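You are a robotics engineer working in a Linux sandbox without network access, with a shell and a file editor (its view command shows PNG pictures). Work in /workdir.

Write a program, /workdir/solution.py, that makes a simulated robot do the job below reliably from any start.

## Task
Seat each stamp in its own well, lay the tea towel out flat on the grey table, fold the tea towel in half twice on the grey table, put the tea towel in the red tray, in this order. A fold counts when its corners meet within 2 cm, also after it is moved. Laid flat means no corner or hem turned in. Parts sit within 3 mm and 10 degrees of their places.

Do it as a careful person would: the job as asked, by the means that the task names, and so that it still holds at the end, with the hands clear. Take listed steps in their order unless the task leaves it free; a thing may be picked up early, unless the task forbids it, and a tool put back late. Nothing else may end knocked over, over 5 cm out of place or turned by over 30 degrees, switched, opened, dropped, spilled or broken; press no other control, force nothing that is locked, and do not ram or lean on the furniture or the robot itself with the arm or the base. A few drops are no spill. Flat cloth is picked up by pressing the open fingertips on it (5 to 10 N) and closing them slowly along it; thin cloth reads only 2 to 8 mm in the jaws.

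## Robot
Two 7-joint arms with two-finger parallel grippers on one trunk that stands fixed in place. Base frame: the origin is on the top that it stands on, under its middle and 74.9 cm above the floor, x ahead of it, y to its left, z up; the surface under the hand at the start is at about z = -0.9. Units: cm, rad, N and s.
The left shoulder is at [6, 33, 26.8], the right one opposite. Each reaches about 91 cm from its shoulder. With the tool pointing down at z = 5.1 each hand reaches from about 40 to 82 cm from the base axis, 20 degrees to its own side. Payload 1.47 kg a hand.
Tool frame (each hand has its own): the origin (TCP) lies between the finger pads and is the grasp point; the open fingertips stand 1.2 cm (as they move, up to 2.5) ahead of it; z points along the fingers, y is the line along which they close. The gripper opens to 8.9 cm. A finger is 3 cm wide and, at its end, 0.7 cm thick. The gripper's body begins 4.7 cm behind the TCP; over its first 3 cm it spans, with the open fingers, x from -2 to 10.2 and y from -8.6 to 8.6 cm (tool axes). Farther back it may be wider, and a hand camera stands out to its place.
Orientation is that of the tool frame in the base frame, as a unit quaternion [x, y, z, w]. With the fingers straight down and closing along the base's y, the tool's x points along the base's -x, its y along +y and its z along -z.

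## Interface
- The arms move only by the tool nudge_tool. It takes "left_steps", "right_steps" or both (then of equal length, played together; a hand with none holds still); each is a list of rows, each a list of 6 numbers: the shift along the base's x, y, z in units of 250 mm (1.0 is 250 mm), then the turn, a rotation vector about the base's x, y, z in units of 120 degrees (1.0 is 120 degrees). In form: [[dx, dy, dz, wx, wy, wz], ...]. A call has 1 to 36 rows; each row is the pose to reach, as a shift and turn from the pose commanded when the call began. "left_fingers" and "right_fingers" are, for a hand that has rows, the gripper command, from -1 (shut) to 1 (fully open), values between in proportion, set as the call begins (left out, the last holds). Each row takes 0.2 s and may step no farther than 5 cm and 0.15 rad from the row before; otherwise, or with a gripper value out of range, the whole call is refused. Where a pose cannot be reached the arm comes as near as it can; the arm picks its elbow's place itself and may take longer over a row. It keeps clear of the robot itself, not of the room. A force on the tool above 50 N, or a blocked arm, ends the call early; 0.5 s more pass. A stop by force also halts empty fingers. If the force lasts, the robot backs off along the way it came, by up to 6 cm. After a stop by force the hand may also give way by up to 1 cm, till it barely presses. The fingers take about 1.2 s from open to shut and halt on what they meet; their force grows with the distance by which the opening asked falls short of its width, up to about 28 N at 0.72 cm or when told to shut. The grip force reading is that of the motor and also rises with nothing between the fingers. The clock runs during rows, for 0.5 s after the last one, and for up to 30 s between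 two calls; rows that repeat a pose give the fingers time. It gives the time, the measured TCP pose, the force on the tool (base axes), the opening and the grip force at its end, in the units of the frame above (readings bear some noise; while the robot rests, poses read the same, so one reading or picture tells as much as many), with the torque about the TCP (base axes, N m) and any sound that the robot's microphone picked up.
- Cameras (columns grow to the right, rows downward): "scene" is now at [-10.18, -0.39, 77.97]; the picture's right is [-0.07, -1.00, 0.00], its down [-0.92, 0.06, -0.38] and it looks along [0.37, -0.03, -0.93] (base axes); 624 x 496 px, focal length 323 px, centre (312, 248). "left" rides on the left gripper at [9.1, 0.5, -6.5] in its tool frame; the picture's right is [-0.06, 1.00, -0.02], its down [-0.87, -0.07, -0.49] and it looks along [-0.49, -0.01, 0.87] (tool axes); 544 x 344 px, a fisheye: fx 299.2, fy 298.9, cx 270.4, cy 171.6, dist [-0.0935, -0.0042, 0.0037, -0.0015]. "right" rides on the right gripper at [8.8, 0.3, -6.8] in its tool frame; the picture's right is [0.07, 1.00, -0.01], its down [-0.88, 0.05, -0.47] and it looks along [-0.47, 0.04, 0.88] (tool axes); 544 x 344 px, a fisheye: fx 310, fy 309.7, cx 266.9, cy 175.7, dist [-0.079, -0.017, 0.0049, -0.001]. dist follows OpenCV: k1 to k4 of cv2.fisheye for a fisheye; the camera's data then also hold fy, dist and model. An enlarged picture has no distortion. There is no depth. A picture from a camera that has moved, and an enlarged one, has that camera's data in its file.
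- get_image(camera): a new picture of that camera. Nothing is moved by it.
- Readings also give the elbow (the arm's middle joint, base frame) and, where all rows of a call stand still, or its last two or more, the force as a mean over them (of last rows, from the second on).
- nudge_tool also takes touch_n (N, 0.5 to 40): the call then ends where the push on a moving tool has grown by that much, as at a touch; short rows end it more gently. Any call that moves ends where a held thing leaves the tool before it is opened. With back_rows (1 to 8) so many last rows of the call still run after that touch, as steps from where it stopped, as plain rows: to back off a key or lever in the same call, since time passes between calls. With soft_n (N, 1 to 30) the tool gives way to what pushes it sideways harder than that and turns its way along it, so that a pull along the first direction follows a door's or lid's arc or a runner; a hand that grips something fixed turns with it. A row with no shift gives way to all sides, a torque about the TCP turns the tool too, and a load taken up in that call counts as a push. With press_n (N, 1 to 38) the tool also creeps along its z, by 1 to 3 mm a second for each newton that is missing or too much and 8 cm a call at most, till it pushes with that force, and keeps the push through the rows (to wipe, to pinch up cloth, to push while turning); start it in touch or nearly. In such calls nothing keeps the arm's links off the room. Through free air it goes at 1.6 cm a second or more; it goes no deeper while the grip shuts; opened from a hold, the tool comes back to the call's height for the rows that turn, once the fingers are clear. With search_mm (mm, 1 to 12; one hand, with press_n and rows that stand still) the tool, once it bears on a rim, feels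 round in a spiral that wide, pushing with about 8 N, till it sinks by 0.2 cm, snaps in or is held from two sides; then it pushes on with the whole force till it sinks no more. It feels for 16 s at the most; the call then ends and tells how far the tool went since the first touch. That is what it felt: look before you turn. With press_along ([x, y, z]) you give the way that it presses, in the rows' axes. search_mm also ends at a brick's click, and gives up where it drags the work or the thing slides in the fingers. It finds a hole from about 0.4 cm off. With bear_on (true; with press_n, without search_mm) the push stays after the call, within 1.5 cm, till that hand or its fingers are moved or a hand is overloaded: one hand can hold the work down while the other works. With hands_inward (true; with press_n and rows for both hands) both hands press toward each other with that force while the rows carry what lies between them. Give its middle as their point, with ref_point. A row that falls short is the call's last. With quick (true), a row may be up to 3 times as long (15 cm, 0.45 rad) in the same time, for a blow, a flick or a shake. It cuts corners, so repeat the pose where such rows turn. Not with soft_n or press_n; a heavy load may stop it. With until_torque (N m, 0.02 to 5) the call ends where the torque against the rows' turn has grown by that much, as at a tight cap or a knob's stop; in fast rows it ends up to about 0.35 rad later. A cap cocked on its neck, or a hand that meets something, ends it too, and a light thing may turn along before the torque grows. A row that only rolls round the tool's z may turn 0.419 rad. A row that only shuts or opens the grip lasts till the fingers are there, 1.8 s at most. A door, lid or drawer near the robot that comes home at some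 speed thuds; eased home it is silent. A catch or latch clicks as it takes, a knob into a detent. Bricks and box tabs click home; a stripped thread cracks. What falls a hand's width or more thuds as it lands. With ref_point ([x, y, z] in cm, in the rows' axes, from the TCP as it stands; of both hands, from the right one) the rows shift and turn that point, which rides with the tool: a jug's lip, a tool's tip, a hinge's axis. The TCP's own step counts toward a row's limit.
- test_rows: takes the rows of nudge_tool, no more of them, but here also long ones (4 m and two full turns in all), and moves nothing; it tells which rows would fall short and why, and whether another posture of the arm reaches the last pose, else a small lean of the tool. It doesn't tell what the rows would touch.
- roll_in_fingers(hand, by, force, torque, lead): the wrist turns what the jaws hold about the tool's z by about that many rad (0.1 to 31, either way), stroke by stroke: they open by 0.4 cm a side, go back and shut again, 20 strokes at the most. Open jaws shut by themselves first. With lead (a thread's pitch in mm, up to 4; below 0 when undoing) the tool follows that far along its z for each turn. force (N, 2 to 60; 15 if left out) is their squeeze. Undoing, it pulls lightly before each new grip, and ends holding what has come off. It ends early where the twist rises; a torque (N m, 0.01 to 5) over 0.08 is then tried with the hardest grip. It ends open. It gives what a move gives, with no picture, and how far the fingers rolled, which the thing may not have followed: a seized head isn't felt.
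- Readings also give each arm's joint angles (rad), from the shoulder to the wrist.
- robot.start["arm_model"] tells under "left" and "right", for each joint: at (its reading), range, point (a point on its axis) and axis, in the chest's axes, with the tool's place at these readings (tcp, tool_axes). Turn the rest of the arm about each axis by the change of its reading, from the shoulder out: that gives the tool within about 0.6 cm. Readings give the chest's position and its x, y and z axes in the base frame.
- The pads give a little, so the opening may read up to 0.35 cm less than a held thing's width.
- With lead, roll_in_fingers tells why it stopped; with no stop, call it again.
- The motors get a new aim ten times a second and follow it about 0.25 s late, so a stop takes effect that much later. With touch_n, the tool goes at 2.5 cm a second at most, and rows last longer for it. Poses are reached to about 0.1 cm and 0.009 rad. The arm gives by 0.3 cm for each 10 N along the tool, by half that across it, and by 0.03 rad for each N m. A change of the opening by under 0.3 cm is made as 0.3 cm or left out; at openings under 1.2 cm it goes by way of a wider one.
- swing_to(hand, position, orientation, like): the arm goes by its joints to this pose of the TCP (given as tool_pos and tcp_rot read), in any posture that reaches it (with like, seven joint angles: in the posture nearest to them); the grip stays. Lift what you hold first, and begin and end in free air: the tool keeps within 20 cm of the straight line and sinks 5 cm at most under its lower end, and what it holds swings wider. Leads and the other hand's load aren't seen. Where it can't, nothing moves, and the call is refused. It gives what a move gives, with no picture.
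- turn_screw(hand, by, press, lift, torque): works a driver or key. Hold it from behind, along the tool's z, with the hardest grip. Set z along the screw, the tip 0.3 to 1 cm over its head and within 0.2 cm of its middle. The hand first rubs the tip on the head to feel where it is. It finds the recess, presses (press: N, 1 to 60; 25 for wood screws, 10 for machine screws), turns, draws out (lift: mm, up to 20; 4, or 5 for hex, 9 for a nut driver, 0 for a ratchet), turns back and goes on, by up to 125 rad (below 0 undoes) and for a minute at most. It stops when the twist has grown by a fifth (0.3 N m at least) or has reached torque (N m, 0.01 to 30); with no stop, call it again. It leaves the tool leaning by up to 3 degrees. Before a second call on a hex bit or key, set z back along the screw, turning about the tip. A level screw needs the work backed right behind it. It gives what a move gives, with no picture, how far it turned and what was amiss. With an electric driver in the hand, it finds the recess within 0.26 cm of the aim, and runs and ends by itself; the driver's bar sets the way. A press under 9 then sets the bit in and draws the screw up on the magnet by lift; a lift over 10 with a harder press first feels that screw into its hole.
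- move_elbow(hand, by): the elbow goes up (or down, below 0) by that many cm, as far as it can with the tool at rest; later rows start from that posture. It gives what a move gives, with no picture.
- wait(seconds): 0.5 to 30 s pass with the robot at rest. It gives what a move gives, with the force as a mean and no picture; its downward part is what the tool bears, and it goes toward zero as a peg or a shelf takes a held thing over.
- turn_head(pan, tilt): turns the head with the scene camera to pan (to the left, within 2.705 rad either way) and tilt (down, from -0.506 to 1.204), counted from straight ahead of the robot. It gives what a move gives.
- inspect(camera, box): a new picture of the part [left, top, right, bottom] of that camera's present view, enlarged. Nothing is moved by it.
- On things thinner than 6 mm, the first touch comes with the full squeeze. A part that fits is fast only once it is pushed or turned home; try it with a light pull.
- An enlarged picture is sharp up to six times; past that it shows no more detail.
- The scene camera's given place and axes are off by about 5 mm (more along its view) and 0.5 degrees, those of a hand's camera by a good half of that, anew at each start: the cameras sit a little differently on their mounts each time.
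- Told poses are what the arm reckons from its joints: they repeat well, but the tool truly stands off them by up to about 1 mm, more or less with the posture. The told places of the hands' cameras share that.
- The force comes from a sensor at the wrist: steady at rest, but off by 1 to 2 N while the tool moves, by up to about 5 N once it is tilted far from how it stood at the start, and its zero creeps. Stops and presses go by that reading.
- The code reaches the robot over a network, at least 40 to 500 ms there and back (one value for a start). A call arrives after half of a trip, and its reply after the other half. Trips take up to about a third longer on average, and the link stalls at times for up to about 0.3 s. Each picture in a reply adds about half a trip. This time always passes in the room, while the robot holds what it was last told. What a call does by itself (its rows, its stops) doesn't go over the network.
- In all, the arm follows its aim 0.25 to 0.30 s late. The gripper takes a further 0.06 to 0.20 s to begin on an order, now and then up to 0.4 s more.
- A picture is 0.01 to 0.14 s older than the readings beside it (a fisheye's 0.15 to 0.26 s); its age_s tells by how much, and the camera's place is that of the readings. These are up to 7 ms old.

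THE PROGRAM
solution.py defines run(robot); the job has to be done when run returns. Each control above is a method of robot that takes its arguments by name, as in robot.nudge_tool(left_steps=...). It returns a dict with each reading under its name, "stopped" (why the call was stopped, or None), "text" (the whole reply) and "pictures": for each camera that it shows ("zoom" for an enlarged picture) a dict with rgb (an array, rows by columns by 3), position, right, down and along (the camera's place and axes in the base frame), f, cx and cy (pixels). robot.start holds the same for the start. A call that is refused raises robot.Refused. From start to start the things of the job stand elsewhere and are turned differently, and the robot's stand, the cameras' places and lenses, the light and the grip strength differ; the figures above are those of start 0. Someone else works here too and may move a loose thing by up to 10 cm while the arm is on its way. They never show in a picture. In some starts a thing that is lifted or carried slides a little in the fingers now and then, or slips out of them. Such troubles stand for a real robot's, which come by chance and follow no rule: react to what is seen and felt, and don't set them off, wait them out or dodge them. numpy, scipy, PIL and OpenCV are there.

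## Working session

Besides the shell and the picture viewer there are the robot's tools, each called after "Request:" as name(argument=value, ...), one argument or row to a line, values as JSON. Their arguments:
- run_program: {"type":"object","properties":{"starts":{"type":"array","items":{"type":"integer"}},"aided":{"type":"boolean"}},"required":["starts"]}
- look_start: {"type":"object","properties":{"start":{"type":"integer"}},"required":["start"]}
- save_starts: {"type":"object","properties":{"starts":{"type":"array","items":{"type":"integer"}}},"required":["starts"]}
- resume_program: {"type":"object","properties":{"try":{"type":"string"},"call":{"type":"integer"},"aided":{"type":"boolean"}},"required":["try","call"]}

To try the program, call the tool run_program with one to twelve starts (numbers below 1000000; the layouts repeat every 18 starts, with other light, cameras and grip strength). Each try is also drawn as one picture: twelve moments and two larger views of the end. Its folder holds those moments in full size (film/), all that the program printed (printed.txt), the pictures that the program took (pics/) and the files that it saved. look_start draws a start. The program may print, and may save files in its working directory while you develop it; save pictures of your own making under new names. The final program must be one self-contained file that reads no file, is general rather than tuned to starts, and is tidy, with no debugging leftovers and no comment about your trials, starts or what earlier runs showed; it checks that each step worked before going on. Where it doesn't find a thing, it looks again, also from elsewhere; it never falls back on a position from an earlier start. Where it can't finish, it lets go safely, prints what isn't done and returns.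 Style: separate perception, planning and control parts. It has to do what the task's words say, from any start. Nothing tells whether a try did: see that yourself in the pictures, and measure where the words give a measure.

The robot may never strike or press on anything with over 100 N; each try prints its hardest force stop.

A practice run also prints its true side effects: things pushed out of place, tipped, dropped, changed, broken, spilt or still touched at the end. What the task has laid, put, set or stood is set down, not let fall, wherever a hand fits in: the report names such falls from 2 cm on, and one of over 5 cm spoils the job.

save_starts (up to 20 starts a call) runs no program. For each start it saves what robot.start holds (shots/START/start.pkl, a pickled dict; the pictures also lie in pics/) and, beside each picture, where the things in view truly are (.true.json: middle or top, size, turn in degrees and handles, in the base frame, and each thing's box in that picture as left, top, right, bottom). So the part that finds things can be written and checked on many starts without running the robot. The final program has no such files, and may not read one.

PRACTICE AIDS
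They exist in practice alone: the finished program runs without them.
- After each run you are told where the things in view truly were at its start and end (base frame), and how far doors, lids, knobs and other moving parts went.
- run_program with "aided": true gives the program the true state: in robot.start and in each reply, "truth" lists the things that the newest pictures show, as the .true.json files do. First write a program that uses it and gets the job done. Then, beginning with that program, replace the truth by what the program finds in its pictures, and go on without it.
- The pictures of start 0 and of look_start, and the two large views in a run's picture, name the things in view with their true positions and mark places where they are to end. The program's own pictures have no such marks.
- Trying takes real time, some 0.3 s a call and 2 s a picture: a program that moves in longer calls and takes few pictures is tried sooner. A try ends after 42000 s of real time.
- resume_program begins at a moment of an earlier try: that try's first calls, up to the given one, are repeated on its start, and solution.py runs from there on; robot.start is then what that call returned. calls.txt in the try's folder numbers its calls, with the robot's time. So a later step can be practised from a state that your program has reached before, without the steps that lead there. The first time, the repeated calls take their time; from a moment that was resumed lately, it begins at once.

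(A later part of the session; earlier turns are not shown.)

```bash
cd /workdir; cat src/a_base.py src/f_plan.py src/z_run.py
```

```text
"""Seat the stamps, then lay out, fold twice and put away the tea towel.

Units are cm, rad and N in the robot's base frame. The file has four parts: geometry and
control, perception, planning, and the steps of the job.
"""
from collections import namedtuple
from contextlib import suppress
from copy import copy

import cv2
import numpy as np
from scipy import ndimage as ndi
from scipy.optimize import least_squares, linear_sum_assignment
from scipy.spatial.transform import Rotation

HANDS = ("left", "right")
SIDE = {"left": 1, "right": -1}
OTHER = {"left": "right", "right": "left"}
SHOULDER = {"left": np.array([6.0, 33.0]), "right": np.array([6.0, -33.0])}
FULL_OPENING = 8.9
TIP = 2.55            # the nearly shut fingertips stand this far ahead of the TCP
ELBOW_RADIUS = 5.5
ELBOW_LIMIT = 3.13    # folded farther, the arm swings its elbow out by itself
LONGEST_STRETCH = 64.2
UP = np.array([0.0, 0.0, 1.0])
# Balls that cover a hand with its camera: x, y, z in the tool frame, and the radius.
HAND_BALLS = np.array([[9, 0, -7, 3.5], [0, 3.5, -8, 4.5], [0, -3.5, -8, 4.5], [0, 0, -16, 5.5], [0, 0, -25, 5.5]])


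class Setback(Exception):
    """A step did not work out; the caller looks again and retries or gives up."""


# ======================================================================================
# Geometry
# ======================================================================================

def wrap(angle, period=2 * np.pi):
    return (angle + period / 2) % period - period / 2


def norm(v):
    return np.linalg.norm(v, axis=-1)


def unit(v):
    v = np.asarray(v, float)
    return v / np.maximum(norm(v), 1e-9)[..., None]


def cross(a, b):
    return a[..., 0] * b[..., 1] - a[..., 1] * b[..., 0]


def heading(v):
    return np.arctan2(v[1], v[0])


def direction(angle):
    return np.stack([np.cos(angle), np.sin(angle)], -1)


def turned(v, angle):
    c, s = np.cos(angle), np.sin(angle)
    return np.asarray(v, float) @ np.array([[c, s], [-s, c]])


def at(p, z):
    """The point or points p at the height z."""
    p = np.asarray(p, float)[..., :2]
    return np.concatenate([p, np.full(p.shape[:-1] + (1,), z)], -1)


def leaning(lean):
    """The rotation that swings a downward axis toward the level vector lean, by its length."""
    return Rotation.from_rotvec([lean[1], -lean[0], 0.0]).as_matrix()


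def tool_axes(yaw, lean=(0.0, 0.0)):
    """Fingers down, the camera's side toward yaw, and then leant."""
    c, s = np.cos(yaw), np.sin(yaw)
    return leaning(lean) @ np.array([[c, s, 0.0], [s, -c, 0.0], [0.0, 0.0, -1.0]])


def yaw_and_lean(axes):
    z = axes[:, 2]
    lean = unit(z[:2]) * np.arctan2(norm(z[:2]), -z[2])
    return heading(leaning(-lean) @ axes[:, 0]), lean


def tip_ahead(opening):
    """How far the fingertips stand ahead of the TCP."""
    return np.interp(opening, (3, 4, 6, FULL_OPENING), (TIP, 2.48, 2.15, 1.29))


def azimuth(hand, p):
    return heading(np.asarray(p[:2]) - SHOULDER[hand])


def reach_lean(hand, p):
    """The lean that keeps the arm off its own base when near, and off its full length when far."""
    out = p[..., :2] - SHOULDER[hand]
    nearest = np.interp(p[..., 2], (5, 17), (24, 30))
    farthest = 7.6 + np.sqrt(62.5 ** 2 - np.minimum(p[..., 2] - 2, 58) ** 2)
    return unit(out) * (norm(out) - np.clip(norm(out), nearest, farthest))[..., None] / 24


def arm_stretch(hand, tips, along):
    """How far the wrist is from the shoulder while the fingers point along that axis."""
    back = at(SHOULDER[hand], 26.8) - tips + (24.7 + TIP) * along
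    return np.hypot(back @ along, norm(np.cross(back, along)) - 7.6)


class Line(namedtuple("Line", "point normal")):
    """A line on the table, with the side that counts as positive."""

    def distance(self, points):
        return (np.asarray(points)[..., :2] - self.point) @ self.normal

    def foot(self, point, distance=0.0):
        """The nearest point that lies at that distance from the line."""
        return point + (distance - self.distance(point)) * self.normal

    def x_at(self, y):
        return self.point[0] - (y - self.point[1]) * self.normal[1] / self.normal[0]


# ======================================================================================
# Control
# ======================================================================================

Pose = namedtuple("Pose", "position yaw lean", defaults=(None, (0.0, 0.0)))


def exact_pose(hand, position, axes):
    """The pose that gives the tool just these axes, whatever lean its reach would add."""
    yaw, lean = yaw_and_lean(axes)
    return Pose(position, yaw, lean - reach_lean(hand, position))


class Linkage:
    """One arm's joints, to foresee where its elbow goes."""

    def __init__(self, model, chest):
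        self.model = {key: np.array(model[key], float) for key in ("at", "point", "axis", "tcp", "tool_axes")}
        self.chest = np.array(chest, float)

    def _pose(self, joints):
        """The tool's position and axes, the Jacobian (m and rad) and the elbow."""
        model, turn, origin, points, axes = self.model, np.eye(3), self.chest, [], []
        turns = Rotation.from_rotvec(model["axis"] * (joints - model["at"])[:, None]).as_matrix()
        for point, axis, own in zip(model["point"], model["axis"], turns):
            points.append(origin + turn @ point)
            axes.append(turn @ axis)
            origin, turn = origin + turn @ (point - own @ point), turn @ own
        tcp = origin + turn @ model["tcp"]
        jacobian = np.c_[np.cross(axes, tcp - np.array(points)) / 100, axes].T
        return tcp, turn @ model["tool_axes"].T, jacobian, points[3]

    def follow(self, joints, rows, free=1.0):
        """The joints and the elbow at each row, as the free joints make the least moves."""
        postures, elbows = [], []
        for position, axes in rows:
            for share in (0.5, 1.0, 1.0):
                tcp, now, jacobian, elbow = self._pose(joints)
                jacobian = jacobian * free
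                error = np.r_[(position - tcp) / 100, Rotation.from_matrix(axes @ now.T).as_rotvec()]
                move = jacobian.T @ np.linalg.solve(jacobian @ jacobian.T + 1e-4 * np.eye(6), error)
                joints = joints + share * move / max(1.0, norm(move) / 0.6)
            postures.append(joints)
            elbows.append(elbow)
        return np.array(postures), np.array(elbows)

    def swivelled(self, joints, row, twist):
        """The posture for the same pose of the tool in which the third joint reads twist."""
        q = joints
        guess = np.array([q[0] + q[2] - twist, q[1] * np.cos(q[2]), twist, q[3], 0.0, q[5], q[6] + q[4] * np.cos(q[5])])
        return self.follow(guess, [row] * 3, np.arange(7) != 2)[0][-1]


class Arms:
    """Moves the hands through lists of poses and keeps the newest readings."""

    def __init__(self, robot):
        self.robot = robot
        self.readings = robot.start
        self.linkages = {hand: Linkage(robot.start["arm_model"][hand], robot.start["chest position"])
                         for hand in HANDS}
        self.wall = None      # the line behind the robot that the elbows keep clear of
        self.gripping = set()

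    def call(self, name, **arguments):
        try:
            reply = getattr(self.robot, name)(**arguments)
        except self.robot.Refused as refusal:
            raise Setback(str(refusal)) from refusal
        if "left_tool_pos" in reply:
            self.readings = reply
        return reply

    def position(self, hand):
        return np.array(self.readings[hand + "_tool_pos"], float)

    def axes(self, hand):
        return Rotation.from_quat(self.readings[hand + "_tcp_rot"]).as_matrix()

    def yaw(self, hand):
        return yaw_and_lean(self.axes(hand))[0]

    def joints(self, hand):
        return np.array(self.readings[hand + "_joint angles"], float)

    def opening(self, hand):
        return self.readings[hand + "_grip_width"]

    def squeeze(self, hand):
        return self.readings[hand + "_grasp_force"]

    def force(self, hand):
        return np.array(self.readings[hand + "_wrist_force"], float)

    def span(self):
        return norm(self.position("left") - self.position("right"))

    def _state(self, hand):
        """Position, lean and yaw in one vector; the yaw counts the turns of the wrist."""
        p = self.position(hand)
        yaw, lean = yaw_and_lean(self.axes(hand))
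        wound = azimuth(hand, p) + SIDE[hand] * self.joints(hand)[6]
        return np.r_[p, lean - reach_lean(hand, p), wound + wrap(yaw - wound)]

    def _rows(self, routes, step):
        """Cut routes into short rows; the hands pass their poses at the same time."""
        rows = {hand: [self._state(hand)] for hand in routes}
        for poses in zip(*routes.values()):
            legs, effort, shares = {}, np.full(40, 1e-6), np.linspace(0, 1, 41)
            for hand, pose in zip(routes, poses):
                last, ahead = rows[hand][-1], azimuth(hand, pose.position)
                yaw = last[5] if pose.yaw is None else ahead + wrap(pose.yaw - ahead)
                legs[hand] = np.r_[pose.position, pose.lean, yaw] - last
                fine = last + np.outer(shares, legs[hand])
                fine[:, 3:5] += reach_lean(hand, fine)
                steps = np.diff(fine, axis=0)
                effort = np.max([effort, norm(steps[:, :3]) / step, norm(steps[:, 3:]) / 0.13], 0)
            effort = np.r_[0, np.cumsum(effort)]
            shares = np.interp(np.linspace(0, effort[-1], 2 + int(effort[-1]))[1:], effort, shares)
            for hand, leg in legs.items():
                rows[hand] += list(rows[hand][-1] + np.outer(shares, leg))
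        return {hand: [(r[:3], tool_axes(r[5], r[3:5] + reach_lean(hand, r))) for r in rows[hand]] for hand in rows}

    def _mind_elbow(self, hand, rows):
        """Change the arm's posture first if it has drifted or would bring the elbow near the wall."""
        linkage, joints = self.linkages[hand], self.joints(hand)
        enough = min(ELBOW_RADIUS + 3, self.wall.distance(self.readings[hand + "_elbow"]) - 0.7)

        def room(start):
            postures, elbows = linkage.follow(start, rows[1:])
            if postures[:, 3].max() > max(ELBOW_LIMIT, joints[3] + 0.01):
                return 0.0
            return min(self.wall.distance(elbows).min(), ELBOW_RADIUS + 3)

        present = room(joints)
        drifted = abs(joints[2]) > 0.7 and hand not in self.gripping and self.position(hand)[2] > 10
        if present >= enough and not drifted:
            return
        postures = [linkage.swivelled(joints, rows[0], twist) for twist in (0.0, -0.5, 0.5)]
        rooms = [room(posture) for posture in postures]
        if max(rooms + [present]) < min(enough, ELBOW_RADIUS + 1.5):
            raise Setback(f"the {hand} elbow has no room")
        if max(rooms) >= present + (0.0 if drifted else 0.5):
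            self.call("swing_to", hand=hand, position=self.position(hand).tolist(),
                      orientation=list(self.readings[hand + "_tcp_rot"]), like=postures[np.argmax(rooms)].tolist())

    def _mind_hands(self, rows):
        """Refuse rows that bring the two hands together."""
        left, right = (np.array([p + HAND_BALLS[:, :3] @ axes.T
                                 for p, axes in rows.get(hand, [(self.position(hand), self.axes(hand))])])
                       for hand in HANDS)
        gaps = (norm(left[:, :, None] - right[:, None]) - HAND_BALLS[:, 3:] - HAND_BALLS[:, 3]).min((1, 2))
        if gaps.min() < min(1.5, gaps[0] - 0.2):
            raise Setback("the hands would meet")

    def move(self, routes, step=4.5, opening=None, **options):
        """Take each hand through its pose or poses. Tells whether a touch ended the move."""
        routes = {hand: [r] if isinstance(r, Pose) else r for hand, r in routes.items()}
        rows = self._rows(routes, step)
        self._mind_hands(rows)
        for hand in rows if self.wall else ():
            self._mind_elbow(hand, rows[hand])
        while any(len(r) > 1 for r in rows.values()):
            steps = {hand: np.array([np.r_[(p - r[0][0]) / 25,
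                                           Rotation.from_matrix(m @ r[0][1].T).as_rotvec() / np.radians(120)]
                                     for p, m in r[1:37]]) for hand, r in rows.items()}
            count = min(np.argmax(np.r_[norm(s[:, 3:]) > 0.98, True]) for s in steps.values())
            stopped = self._nudge({hand: s[:count] for hand, s in steps.items()}, opening, options)
            if not stopped:
                rows = {hand: r[count:] for hand, r in rows.items()}
            elif "left the tool" in stopped and not self.gripping & set(routes):
                return self.move(routes, step, opening, **options)
            elif "touch_n" in options and "left the tool" not in stopped and "blocked" not in stopped:
                return True
            else:
                raise Setback(stopped)
        return False

    def go(self, hand, position, yaw=None, lean=(0.0, 0.0), **options):
        return self.move({hand: Pose(position, yaw, lean)}, **options)

    def shifted(self, hand, offset):
        """The hand's present pose, moved by an offset."""
        state = self._state(hand)
        return Pose(state[:3] + offset, None, state[3:5])

    def shift(self, hands, offset, **options):
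        return self.move({hand: self.shifted(hand, offset) for hand in hands}, **options)

    def stay(self, hands, opening=None, rows=1, **options):
        """Keep the hands where they are, while the fingers move or the tools press."""
        self._nudge({hand: np.zeros((rows, 6)) for hand in hands}, opening, options)

    def _nudge(self, steps, opening, options):
        arguments = {hand + "_steps": s.tolist() for hand, s in steps.items()}
        if opening is not None:
            command = float(np.clip(2 * opening / FULL_OPENING - 1, -1, 1))
            arguments.update({hand + "_fingers": command for hand in steps})
            self.gripping = self.gripping | set(steps) if opening == 0 else self.gripping - set(steps)
        return self.call("nudge_tool", **arguments, **options)["stopped"]


# ======================================================================================
# Planning
# ======================================================================================

CAMERA = np.array([9.0, 0.0, -6.7])       # about where a hand's camera sits in its tool frame
GRASP_HEIGHT = TIP + 0.55                 # of the TCP over a stamp's face


def viewpoint(hand, target, distance, slant, yaw=0.0, lean=(0.0, 0.0)):
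    """The pose from which the hand's camera sees the target, slant rad off the fingers' direction."""
    sight = CAMERA + distance * np.array([-np.sin(slant), 0.0, np.cos(slant)])
    position = target - tool_axes(yaw, lean) @ sight
    for _ in range(6):
        position = (position + target - tool_axes(yaw, lean + reach_lean(hand, position)) @ sight) / 2
    return Pose(position, yaw, lean)


def free_spot(plan, free, near, enough=6.0):
    """A point with free table all around it, close to near."""
    room = ndi.distance_transform_edt(np.pad(free, 1))[1:-1, 1:-1] * plan.cell
    room = np.minimum(room, enough) - 0.1 * norm(plan.xy - near)
    return plan.xy[np.unravel_index(room.argmax(), room.shape)]


class Hold(namedtuple("Hold", "hand offset axes")):
    """The tool's position and axes as seen from the face of the stamp that it holds."""

    def pose(self, face, rise=0.0):
        """The tool's pose that has the stamp at face, or so much above it."""
        return exact_pose(self.hand, face.centre + face.axes @ (self.offset + rise * UP), face.axes @ self.axes)

    def face(self, position, axes, scale):
        """Where the stamp is while the tool stands so."""
        own = axes @ self.axes.T
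        return Face(position - own @ self.offset, *yaw_and_lean(own * (1, -1, -1)), scale, 0.0)


def plan_hold(hand, shape, stamp, goal):
    """A hold that turns the wrist least and leaves the arm room at both ends, and which like yaw counts."""
    turn = wrap(goal.yaw - stamp.yaw, shape.period)
    yaw = turn - np.clip(turn, -1.9, 1.9)
    needs = []
    for face, own in ((goal, yaw), (stamp, yaw - turn)):
        wanted = reach_lean(hand, at(face.centre[:2] - 24 * face.lean, 9.0))
        needs.append(np.clip(wanted @ direction(own), -0.25, 0.25))
    lean = direction(yaw) * max(needs, key=abs)
    hold = Hold(hand, GRASP_HEIGHT * UP, goal.axes.T @ tool_axes(yaw, goal.lean + lean))
    return hold, stamp._replace(yaw=goal.yaw - turn)


def low_detour(start, goal, knobs):
    """The turning point of a short way that takes a stamp past all knobs, or None."""
    ticks = np.arange(-12, 12.1, 1.0)
    turns = (start + goal) / 2 + np.stack(np.meshgrid(ticks, ticks), -1).reshape(-1, 2)
    turns = turns[turns[:, 0] >= min(start[0], goal[0])]
    shares = np.linspace(0, 1, 30)[:, None, None]
    ways = np.concatenate([start + (turns - start) * shares, goal + (turns - goal) * shares])
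    room = np.min([np.full(len(turns), 4.4)] + [norm(ways - knob).min(0) for knob in knobs], 0)
    best = np.argmax(room - 0.02 * (norm(turns - start) + norm(turns - goal)))
    return turns[best] if room[best] > 3.6 else None


def knobs_around(shape, stamps):
    return [face.centre[:2] for other, face in stamps.items() if other is not shape]


def awkwardness(shape, stamps, wells, holder):
    """Ranks the stamps: first those that can be carried low, and near wells before the far ones hide them."""
    if shape not in stamps:
        return 3, 0.0
    if shape not in wells:
        return 2, norm(stamps[shape].centre - holder.centre)
    hemmed_in = low_detour(stamps[shape].centre[:2], wells[shape].centre[:2], knobs_around(shape, stamps)) is None
    ahead, aside = (wells[shape].centre - holder.centre) @ holder.axes[:, :2]
    return int(hemmed_in), ahead + 0.3 * abs(aside)



# ======================================================================================
# The job as a whole
# ======================================================================================

STEPS = ("seat the stamps", "lay the towel out flat", "fold it once", "fold it again", "put it in the tray")


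class Job:
    def __init__(self, robot):
        self.bench = Bench(robot)
        self.stamps, self.tray = Stamps(self.bench), Tray(self.bench)
        self.done = 0         # how many of the steps stand done

    def work(self):
        self.bench.get_to_know()
        self.stamps.run()
        spreading, folding = Spreading(self.bench, self.tray), Folding(self.bench, self.tray)
        for attempt in range(8):
            self.done = 1
            try:
                sheet = spreading.run(attempt)
                for step in (folding.first_fold, folding.second_fold, folding.put_in_tray):
                    self.done += 1
                    sheet = step(sheet)
                self.done += 1
                return
            except Setback as setback:
                print(f"Starting over with the towel: {setback}.")
            folding.let_go()
            with suppress(Setback):
                folding.take_from_tray()
        self.done = 1
        raise Setback("the towel could not be folded and put away")

    def check_stamps(self):
        if self.done:
            self.stamps.run()


def run(robot):
    job = Job(robot)
    for part in (job.work, job.tray.put_back, job.check_stamps, job.bench.park):
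        try:
            part()
        except Setback as setback:
            print(f"Gave up: {setback}.")
    print("Not done: " + ", ".join(STEPS[job.done:]) + "." if STEPS[job.done:] else "All steps are done.")
```

```bash
cd /workdir; cat src/g_plan.py; sed -n 1,260p src/i_towel.py
```

```text
def loose_end(outline, tip):
    """A point of the outline where the towel can be taken, be it a corner or not."""
    inward = unit(outline[norm(outline - tip) < 6].mean(0) - tip)
    return Corner(tip, turned(inward, 0.7), turned(inward, -0.7), 0.0)


def first_corner(outline, corners, tried):
    """A free corner within easy reach and away from the place that was tried last, or else the heap's nearest end."""
    def worth(corner):
        return min(corner.score, 0.88) + 0.003 * norm(corner.tip - tried) - norm(reach_lean(corner.hand, at(corner.tip, 0)))

    return max((corner for corner in corners if corner.true), key=worth,
               default=loose_end(outline, outline[outline[:, 0].argmin()]))


def far_end(outline, corners, toward, hand, held):
    """The corner diagonally across from the one in the hand, or else the end that lies farthest in that direction."""
    tips = [corner.tip for corner in corners if corner.true and corner.hand == hand
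            and norm(corner.tip - held) > 25 and unit(corner.tip - held) @ corner.outward > 0.6]
    return loose_end(outline, max(tips or outline, key=lambda tip: (min(norm(tip - held), 22), tip @ toward)))


def partner(corners, hand, held):
    """The tip of the fanned-out towel that shares its long hem with the corner in the hand, or None."""
    fitting = [corner for corner in (corner.suited_to(OTHER[hand]) for corner in corners)
               if 20 < norm(held - corner.tip) < TOWEL_LENGTH and unit(held - corner.tip) @ corner.long > 0.6]
    best = max(fitting, key=lambda corner: (corner.true, -corner.tip[0]), default=None)
    return best and best._replace(score=1.0)


def corner_grip(corner):
    """Where to pinch and with what yaw: at a true corner the fingers close along the long hem."""
    if not corner.true:
        return corner.tip - 3.3 * corner.outward, heading(-corner.outward)
    inward = turned(corner.long, SIDE[corner.hand] * np.pi / 2)
    return corner.tip + 3.1 * corner.long + 1.7 * inward, heading(inward)


def hem_strokes(sheet):
    """For each hem that is not straight yet: the corners for the left and the right hand, and how far to pull."""
    hems = ((1, 0), (1, 2), (3, 2), (0, 3))
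    return [(*hems[i], 0.5 + sheet.lacking[i] / 2) for i in np.argsort(sheet.lacking) if sheet.lacking[i] > 1.0]


def squaring_strokes(sheet):
    """The pull along the shorter diagonal, if the towel lies askew."""
    diagonal = (1, 3) if sheet.skew > 0 else (0, 2)
    return [(*diagonal, 0.4 + 0.32 * abs(sheet.skew))] if abs(sheet.skew) > 0.9 else []


def lies_flat(sheet):
    """Its edges are straight and in proportion, and the cloth fills all four corners."""
    scale = sheet.size[1] / TOWEL_LENGTH
    misfit = np.abs(sheet.sides - scale * np.tile((TOWEL_WIDTH, TOWEL_LENGTH), 2)).max()
    return 0.93 < scale < 1.1 and misfit < 1.8 and sheet.gaps.max() < 1.3 and sheet.dent < 1.5


class Scoop(namedtuple("Scoop", "lean lip splay")):
    """How the fingers take a hem at the table's edge.

    The hand leans outward, so that its far finger reaches under the hem, and lip cm of cloth come to
    stand between the pads. Hands that are close together stand back to back and splay apart.
    """

    @property
    def opening(self):
        return (self.lip + 2.5) / np.cos(self.lean)

    def axes(self, hand, ahead, lean):
        """The fingers close along the heading ahead; leant, the far one reaches lower."""
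        inward = ahead - SIDE[hand] * np.pi / 2
        return leaning(-lean * direction(ahead)) @ tool_axes(inward + np.pi * (self.splay > 0), self.splay * direction(inward))

    def pose(self, hand, tips, ahead, lean=0.0, opening=0.0):
        axes = self.axes(hand, ahead, lean)
        return exact_pose(hand, tips - tip_ahead(opening) * axes[:, 2], axes)

    def within_reach(self, tips, ahead):
        """The same scoop, leaning no more than the arms' length allows at those points."""
        for lean in np.linspace(self.lean, 0.3, 25):
            if all(arm_stretch(hand, tips[hand], self.axes(hand, ahead, lean)[:, 2]) < LONGEST_STRETCH for hand in tips):
                break
        return self._replace(lean=lean)

    def astride(self, hand, hem, ahead):
        """The pose with the near fingertip on the cloth behind that point of the hem."""
        half = self.opening / 2
        to_middle = at((half * np.cos(self.lean) - self.lip) * direction(ahead), -half * np.sin(self.lean))
        return self.pose(hand, hem + to_middle, ahead, self.lean, self.opening)

    def folding_arc(self, hand, start, goal, ahead):
        """The way of the held hem over the fold; lower than a half circle, so that it never tugs."""
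        poses = []
        for angle in np.linspace(0, np.pi, 13)[1:]:
            tips = start + (goal - start) * (1 - np.cos(angle)) / 2 + 0.36 * norm(goal - start) * np.sin(angle) * UP
            poses.append(self.pose(hand, tips, ahead, self.lean * max(0.0, 1 - angle)))
        return poses

    def way(self, hand, origin, ahead, stops, opening=0.0):
        """Poses for stops that each tell how far ahead of origin, how far above it, and the lean."""
        return [self.pose(hand, origin + at(forward * direction(ahead), up), ahead, lean, opening) for forward, up, lean in stops]


class Stage(namedtuple("Stage", "size slack height presses scoop")):
    """How the towel lies at the table's edge when flat, folded once or folded twice.

    size is its depth and breadth, slack by how much a poor fold may enlarge them, and height that of
    its top layer. presses tell where the hands slide it, in fractions of the half extents.
    """

    def facing(self, sheet, ahead=0.6):
        """The sheet with the edge that is to be taken as its far one, or None if it is out of shape."""
        def fits(one):
            excess = one.sides - np.tile(self.size, 2)
            return (excess > -2.5).all() and (excess < np.tile(self.slack, 2)).all() and one.gaps.max() < 2.6

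        return max(filter(fits, map(sheet.rolled, range(4))), key=lambda one: np.cos(one.yaw - ahead), default=None)


FLAT = Stage((TOWEL_WIDTH, TOWEL_LENGTH), (3, 3), 0.3, {"left": (0.85, 0.76), "right": (0.85, -0.76)}, Scoop(0.45, 2.2, 0.0))
HALVED = Stage((TOWEL_LENGTH, TOWEL_WIDTH / 2), (2.6, 1.5), 0.6, {"left": (0.78, 0), "right": (-0.78, 0)}, Scoop(0.48, 2.4, 0.12))
QUARTERED = Stage((TOWEL_LENGTH / 2, TOWEL_WIDTH / 2), (1.9, 2.4), 1.1, {"left": (0.1, 0)}, Scoop(0.52, 3.7, 0.12))

PEELING = ((-1, 5, 0.35), (-4, 11, 0.3), (-9, 16, 0.25), (-14, 20, 0.2), (-16, 25, 0.2))
LAYING = ((-18, 25, 0.3), (-18, 21, 0.3), (-16, 18, 0.3), (-10, 14, 0.3), (-5, 9, 0.3), (-1.5, 4, 0.25), (0, 1.6, 0.25))
BRUSHING = ((1.6, 2.7, -0.2), (5.8, 2.8, -0.2), (5.8, 7.0, -0.2))


# ======================================================================================
# The job: the tray and the towel
# ======================================================================================

PINCH_OPENING = 4.5
FINGER_WIDTH = 3.0
EDGE_GAP = 1.4        # between the table's edge and a hem that is to be scooped up


class Tray:
    """Slides the tray out of the towel's way and home again, with the left hand."""

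    HAND = "left"

    def __init__(self, bench):
        self.bench, self.arms = bench, bench.arms
        self.home = None
        self.load = None      # the outline of what was last seen in it

    def find(self):
        """Its outline, as the hand's camera sees it."""
        self.bench.park()
        rough = find_tray(self.bench.cameras.plan("scene", self.bench.over((42, 30), 0), np.array([27, 34]), 0.2))
        for target in ([rough.centre] if rough else []) + [(42, 36), (42, 20)]:
            target = self.bench.over(target, 0)
            self.arms.move({self.HAND: viewpoint(self.HAND, target, 46, 0.36)}, opening=FULL_OPENING)
            plan = self.bench.cameras.plan(self.HAND, target, np.array([24, 30]), 0.15)
            box = find_tray(plan)
            if box:
                box = box.lengthwise(0.0)
                self.load = load_of(box, Plan(plan.view, self.bench.over(box.centre, 1.5), 20, 0.1, plan.grey, False))
                return box
        raise Setback("the tray was not found")

    def make_room(self, up_to):
        """Slide it to the left along the table's far edge, so that its right wall stands at that y."""
        table, box = self.bench.table, self.find()
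        self.home = self.home or box
        y = min(up_to, table.point(0.5, 1)[1] - 4 - box.size[1]) + box.size[1] / 2
        return self._slide(box, np.array([table.edge(1).x_at(y) - 2 - box.size[0] / 2, y]), table.yaw)

    def present(self):
        """Slide it to where both hands reach into it."""
        return self._slide(self.find(), np.array([41.0, 24.0]), self.bench.table.yaw)

    def put_back(self):
        if self.home:
            self._slide(self.find(), self.home.centre, self.home.yaw)

    def _slide(self, box, centre, yaw):
        """Take the tray by the middle of its right wall and slide it. Gives where it then stands."""
        arms, hand, over, grip = self.arms, self.HAND, self.bench.over, (0, -0.98)
        for _ in range(4):
            way = [box._replace(centre=box.centre + share * (centre - box.centre), yaw=box.yaw + share * (yaw - box.yaw))
                   for share in (0.25, 0.5, 0.75, 1.0)]
            if norm(way[-1].corners() - box.corners()).max() < 2:
                return box
            with suppress(Setback):
                arms.move({hand: [Pose(over(box.point(*grip), z), box.yaw) for z in (12, 6.2)]}, opening=2.8)
                if not arms.shift([hand], -2.1 * UP, step=0.5, touch_n=5):
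                    arms.stay([hand], 0)
                    arms.move({hand: [Pose(over(stop.point(*grip), 4.1), stop.yaw) for stop in way]}, step=2)
            arms.stay([hand], 2.5)
            arms.shift([hand], 10 * UP)
            box = self.find()
        raise Setback("the tray does not slide")


class Towel:
    """Ways to see and to handle the towel, in a lane between the board and the tray."""

    def __init__(self, bench, tray):
        self.bench, self.arms, self.cameras, self.over, self.tray = bench, bench.arms, bench.cameras, bench.over, tray
        self.lane = max(bench.board.corners()[:, 1].max() + TOWEL_LENGTH / 2 + 3.5, 0.0)
        self.edge = bench.table.edge(1).x_at(self.lane)
        self.released = np.array([self.edge, self.lane])      # where the fingers last let go of it

    def spot(self, back, left=0.0):
        """The point so far back from the table's far edge, and to the left of the lane's middle."""
        table = self.bench.table
        return (table.edge(1).x_at(self.lane), self.lane) + turned((-back, left + 20 * table.yaw), table.yaw)

    def clear_lane(self):
        return self.tray.make_room(self.lane + TOWEL_LENGTH / 2 + 6.5)

    def outline(self, plan, flat=False):
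        on_table = self.bench.table.depth(plan.xy) > (0.2 if flat else 1.0)
        mask = towel_mask(plan, on_table & (self.bench.board.depth(plan.xy) < 0))
        if plan.area(mask) < 8:
            raise Setback("the towel is not in sight")
        return plan.outline(plan.closed(mask, 1.0) if flat else mask)

    def look(self, camera="scene"):
        plan = self.cameras.plan(camera, self.over((37, self.lane + 2), 0), np.array([29, 33]), 0.125)
        outline = self.outline(plan)
        return outline, find_corners(plan, outline)

    def measure(self):
        """See the flat or folded towel and the table's edge from above, with the camera that was calibrated."""
        self.bench.park()
        above = viewpoint("right", self.over(self.spot(21), 0), 52, 0.36, 0.0, (0.36, 0))
        self.arms.move({"right": above}, opening=FULL_OPENING)
        plan = self.cameras.plan("right", self.over(self.spot(21), 0.3), np.array([27, 28]), 0.1)
        self.bench.table = with_edge_of(self.bench.table, find_table(plan))
        return fit_sheet(self.outline(plan, flat=True))

    def pair(self, middle, height, span, across=np.pi / 2, yaws=(0.0, 0.0), lean=(0.0, 0.0)):
        """Poses for both hands; across is the heading from the right to the left one, and yaws count from it."""
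        return {hand: Pose(self.over(middle + SIDE[hand] * span / 2 * direction(across), height), across + yaw, lean)
                for hand, yaw in zip(HANDS, yaws)}

    def through(self, *pairs, **options):
        return self.arms.move({hand: [pair[hand] for pair in pairs] for hand in HANDS}, **options)

    def holds(self, hand):
        return hand in self.arms.gripping and self.arms.opening(hand) > 0.04

    def check(self, hands=HANDS):
        if not all(self.holds(hand) for hand in hands):
            raise Setback("the towel is not in the fingers")

    def carry(self, *pairs, step=3.0):
        self.through(*pairs, step=step)
        self.check()

    def press_on(self, hands, force):
        for _ in range(6):
            self.arms.stay(hands, rows=4, press_n=force)
            if all(self.arms.force(hand)[2] > 0.4 * force for hand in hands):
                return
        raise Setback("the fingers do not reach the towel")

    def pinch(self, hands):
        """Press the open fingertips on the cloth, close them along it and lift. Tells whether it is held."""
        self.arms.stay(hands, rows=3, press_n=10)
        self.arms.stay(hands, 1.25, press_n=10)
        self.arms.stay(hands, 0.5)
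        return self.shut_and_lift(hands)

    def shut_and_lift(self, hands):
        arms = self.arms
        with suppress(Setback):
            arms.shift(hands, 0.3 * UP, opening=0)
            arms.stay(hands, 0, rows=2)
            arms.shift(hands, 1.5 * UP, step=1)
        return all(self.holds(hand) for hand in hands)

    def unpinch(self, hands):
        """Open the fingers while they press, which draws the pinched ridge flat again."""
        self.released = np.mean([self.arms.position(hand)[:2] for hand in hands], 0)
        self.arms.stay(hands, rows=2, press_n=5)
        self.arms.stay(hands, 3.0, press_n=5)
        self.arms.stay(hands, 6.0, rows=2, press_n=5)

    def sweep(self, hands, outward):
        """One finger pins the cloth while the other, as they open, strokes it in that direction."""
        self.press_on(hands, 4)
        for opening in (2.85, 4.45, 6.05):
            self.arms.shift(hands, 0.8 * outward, step=0.4, opening=opening, press_n=4)
        self.arms.shift(hands, 7 * UP, step=2)

    def set_down(self, hand):
        """Lay what the hand holds down in the lane."""
        place = np.clip(self.arms.position(hand)[:2], (22, self.lane - 17), (self.edge - 13, self.lane + 18))
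        with suppress(Setback):
            self.arms.go(hand, self.over(place, 4.0), step=3)
            self.unpinch([hand])
        self.arms.stay([hand], 6.0)
        self.arms.shift([hand], 10 * UP, step=3)

    def let_go(self):
        """Put down whatever is held and park the hands."""
        for hand in sorted(HANDS, key=self.holds):
            with suppress(Setback):
                if self.holds(hand):
                    self.set_down(hand)
                else:
                    self.arms.stay([hand], max(3.0, self.arms.opening(hand)))
                    self.arms.shift([hand], max(0.0, 14 - self.arms.position(hand)[2]) * UP)
                self.bench.park([hand])


class Spreading(Towel):
    """Lays the towel out flat: by the two corners of a long hem it is drawn over the table's edge."""

    def run(self, earlier_tries):
        self.clear_lane()
        self.bench.park()
        self._take_long_hem(earlier_tries)
        self._lay_down()
        return self._smooth()

    def _abreast(self, x, height, span, yaws=(0.0, 0.0), lean=0.0, aside=0.0):
        """The hands on either side of the lane, in line with the table's edge."""
        return self.pair(self.spot(self.edge - x, aside), height, span, np.pi / 2 + self.bench.table.yaw,
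                         np.subtract(yaws, np.pi / 2), (lean, 0.0))

    def _take_long_hem(self, earlier_tries):
        """Get hold of one corner, and fan the towel out so that its neighbour on a long hem comes free."""
        first = first_corner(*self.look(), self.released)
        hand, other, side = first.hand, OTHER[first.hand], SIDE[first.hand]
        if side * (first.tip[1] - self.lane) < -14:
            self.bench.park([other], 48)
        self._take(hand, first)
        tail = self._hang_out(hand) if earlier_tries or not first.true else self._turn_heap(hand)
        outline, corners = self.look()
        if not first.true and any(corner.true for corner in corners):
            raise Setback("a corner has only now come free")
        end = far_end(outline, corners, tail, hand, self.arms.position(hand)[:2])
        twist = np.pi if end.outward[0] > -0.3 else 0.0
        self._take(other, end, twist)
        self._fan_out(hand, np.array([-0.63, np.pi / 2 - twist])[::side] * side)
        second = partner(self.look()[1], hand, self.arms.position(hand)[:2])
        if second is None:
            raise Setback("no long hem was found")
        self._take(other, second)

    def _take(self, hand, corner, twist=0.0):
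        """Look at the corner from close by and pinch it."""
        def pose(height):
            place, yaw = corner_grip(corner)
            return Pose(self.over(place, height), yaw + twist)

        for _ in range(3):
            self.arms.move({hand: pose(13)}, opening=PINCH_OPENING)
            plan = self.cameras.plan(hand, self.over(corner.tip, 0.1), 10, 0.08)
            corner = seen_again(corner, plan, self.outline(plan))
            if corner is None:
                raise Setback("the corner has moved")
            self.arms.move({hand: pose(3.1)}, step=3)
            if self.pinch([hand]):
                return
        raise Setback("the towel cannot be pinched")

    def _turn_heap(self, hand):
        """Drag the held corner round to the hand's own side. Gives the direction in which the far end lies."""
        side = SIDE[hand]
        self.arms.move({hand: [Pose(self.over((21, self.lane + 10 * side), 7), 0.4 * side),
                               Pose(self.over((31, self.lane + 23 * side), 9), -0.1 * side)]}, step=3)
        self.check([hand])
        return 1.0, -0.5 * side

    def _hang_out(self, hand):
        """Let the towel hang and trail it along the lane. Gives the direction in which the far end lies."""
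        side = SIDE[hand]
        self.arms.move({hand: [Pose(self.over(self.arms.position(hand), 12)), Pose(self.over((30, self.lane), 38)),
                               Pose(self.over((18, self.lane - 4 * side), 55), -1.7 * side)]}, step=4)
        self.arms.stay([hand], rows=3)
        self.check([hand])
        self.arms.go(hand, self.over((58, self.lane + 14 * side), 22), -1.7 * side, step=3)
        self.check([hand])
        return -1.0, -0.4 * side

    def _fan_out(self, hand, yaws):
        """Stretch the towel between the hands and drag it broadside on; then only that hand holds on."""
        def hold(x, height, lean=0.0):
            return self._abreast(x, height, span, yaws, lean, 2 + 3 * SIDE[hand])

        span, other = self._stretch(36, 32, yaws, 47, -0.2) - 1.5, OTHER[hand]
        self.carry(hold(22, 36, -0.4), step=2)
```

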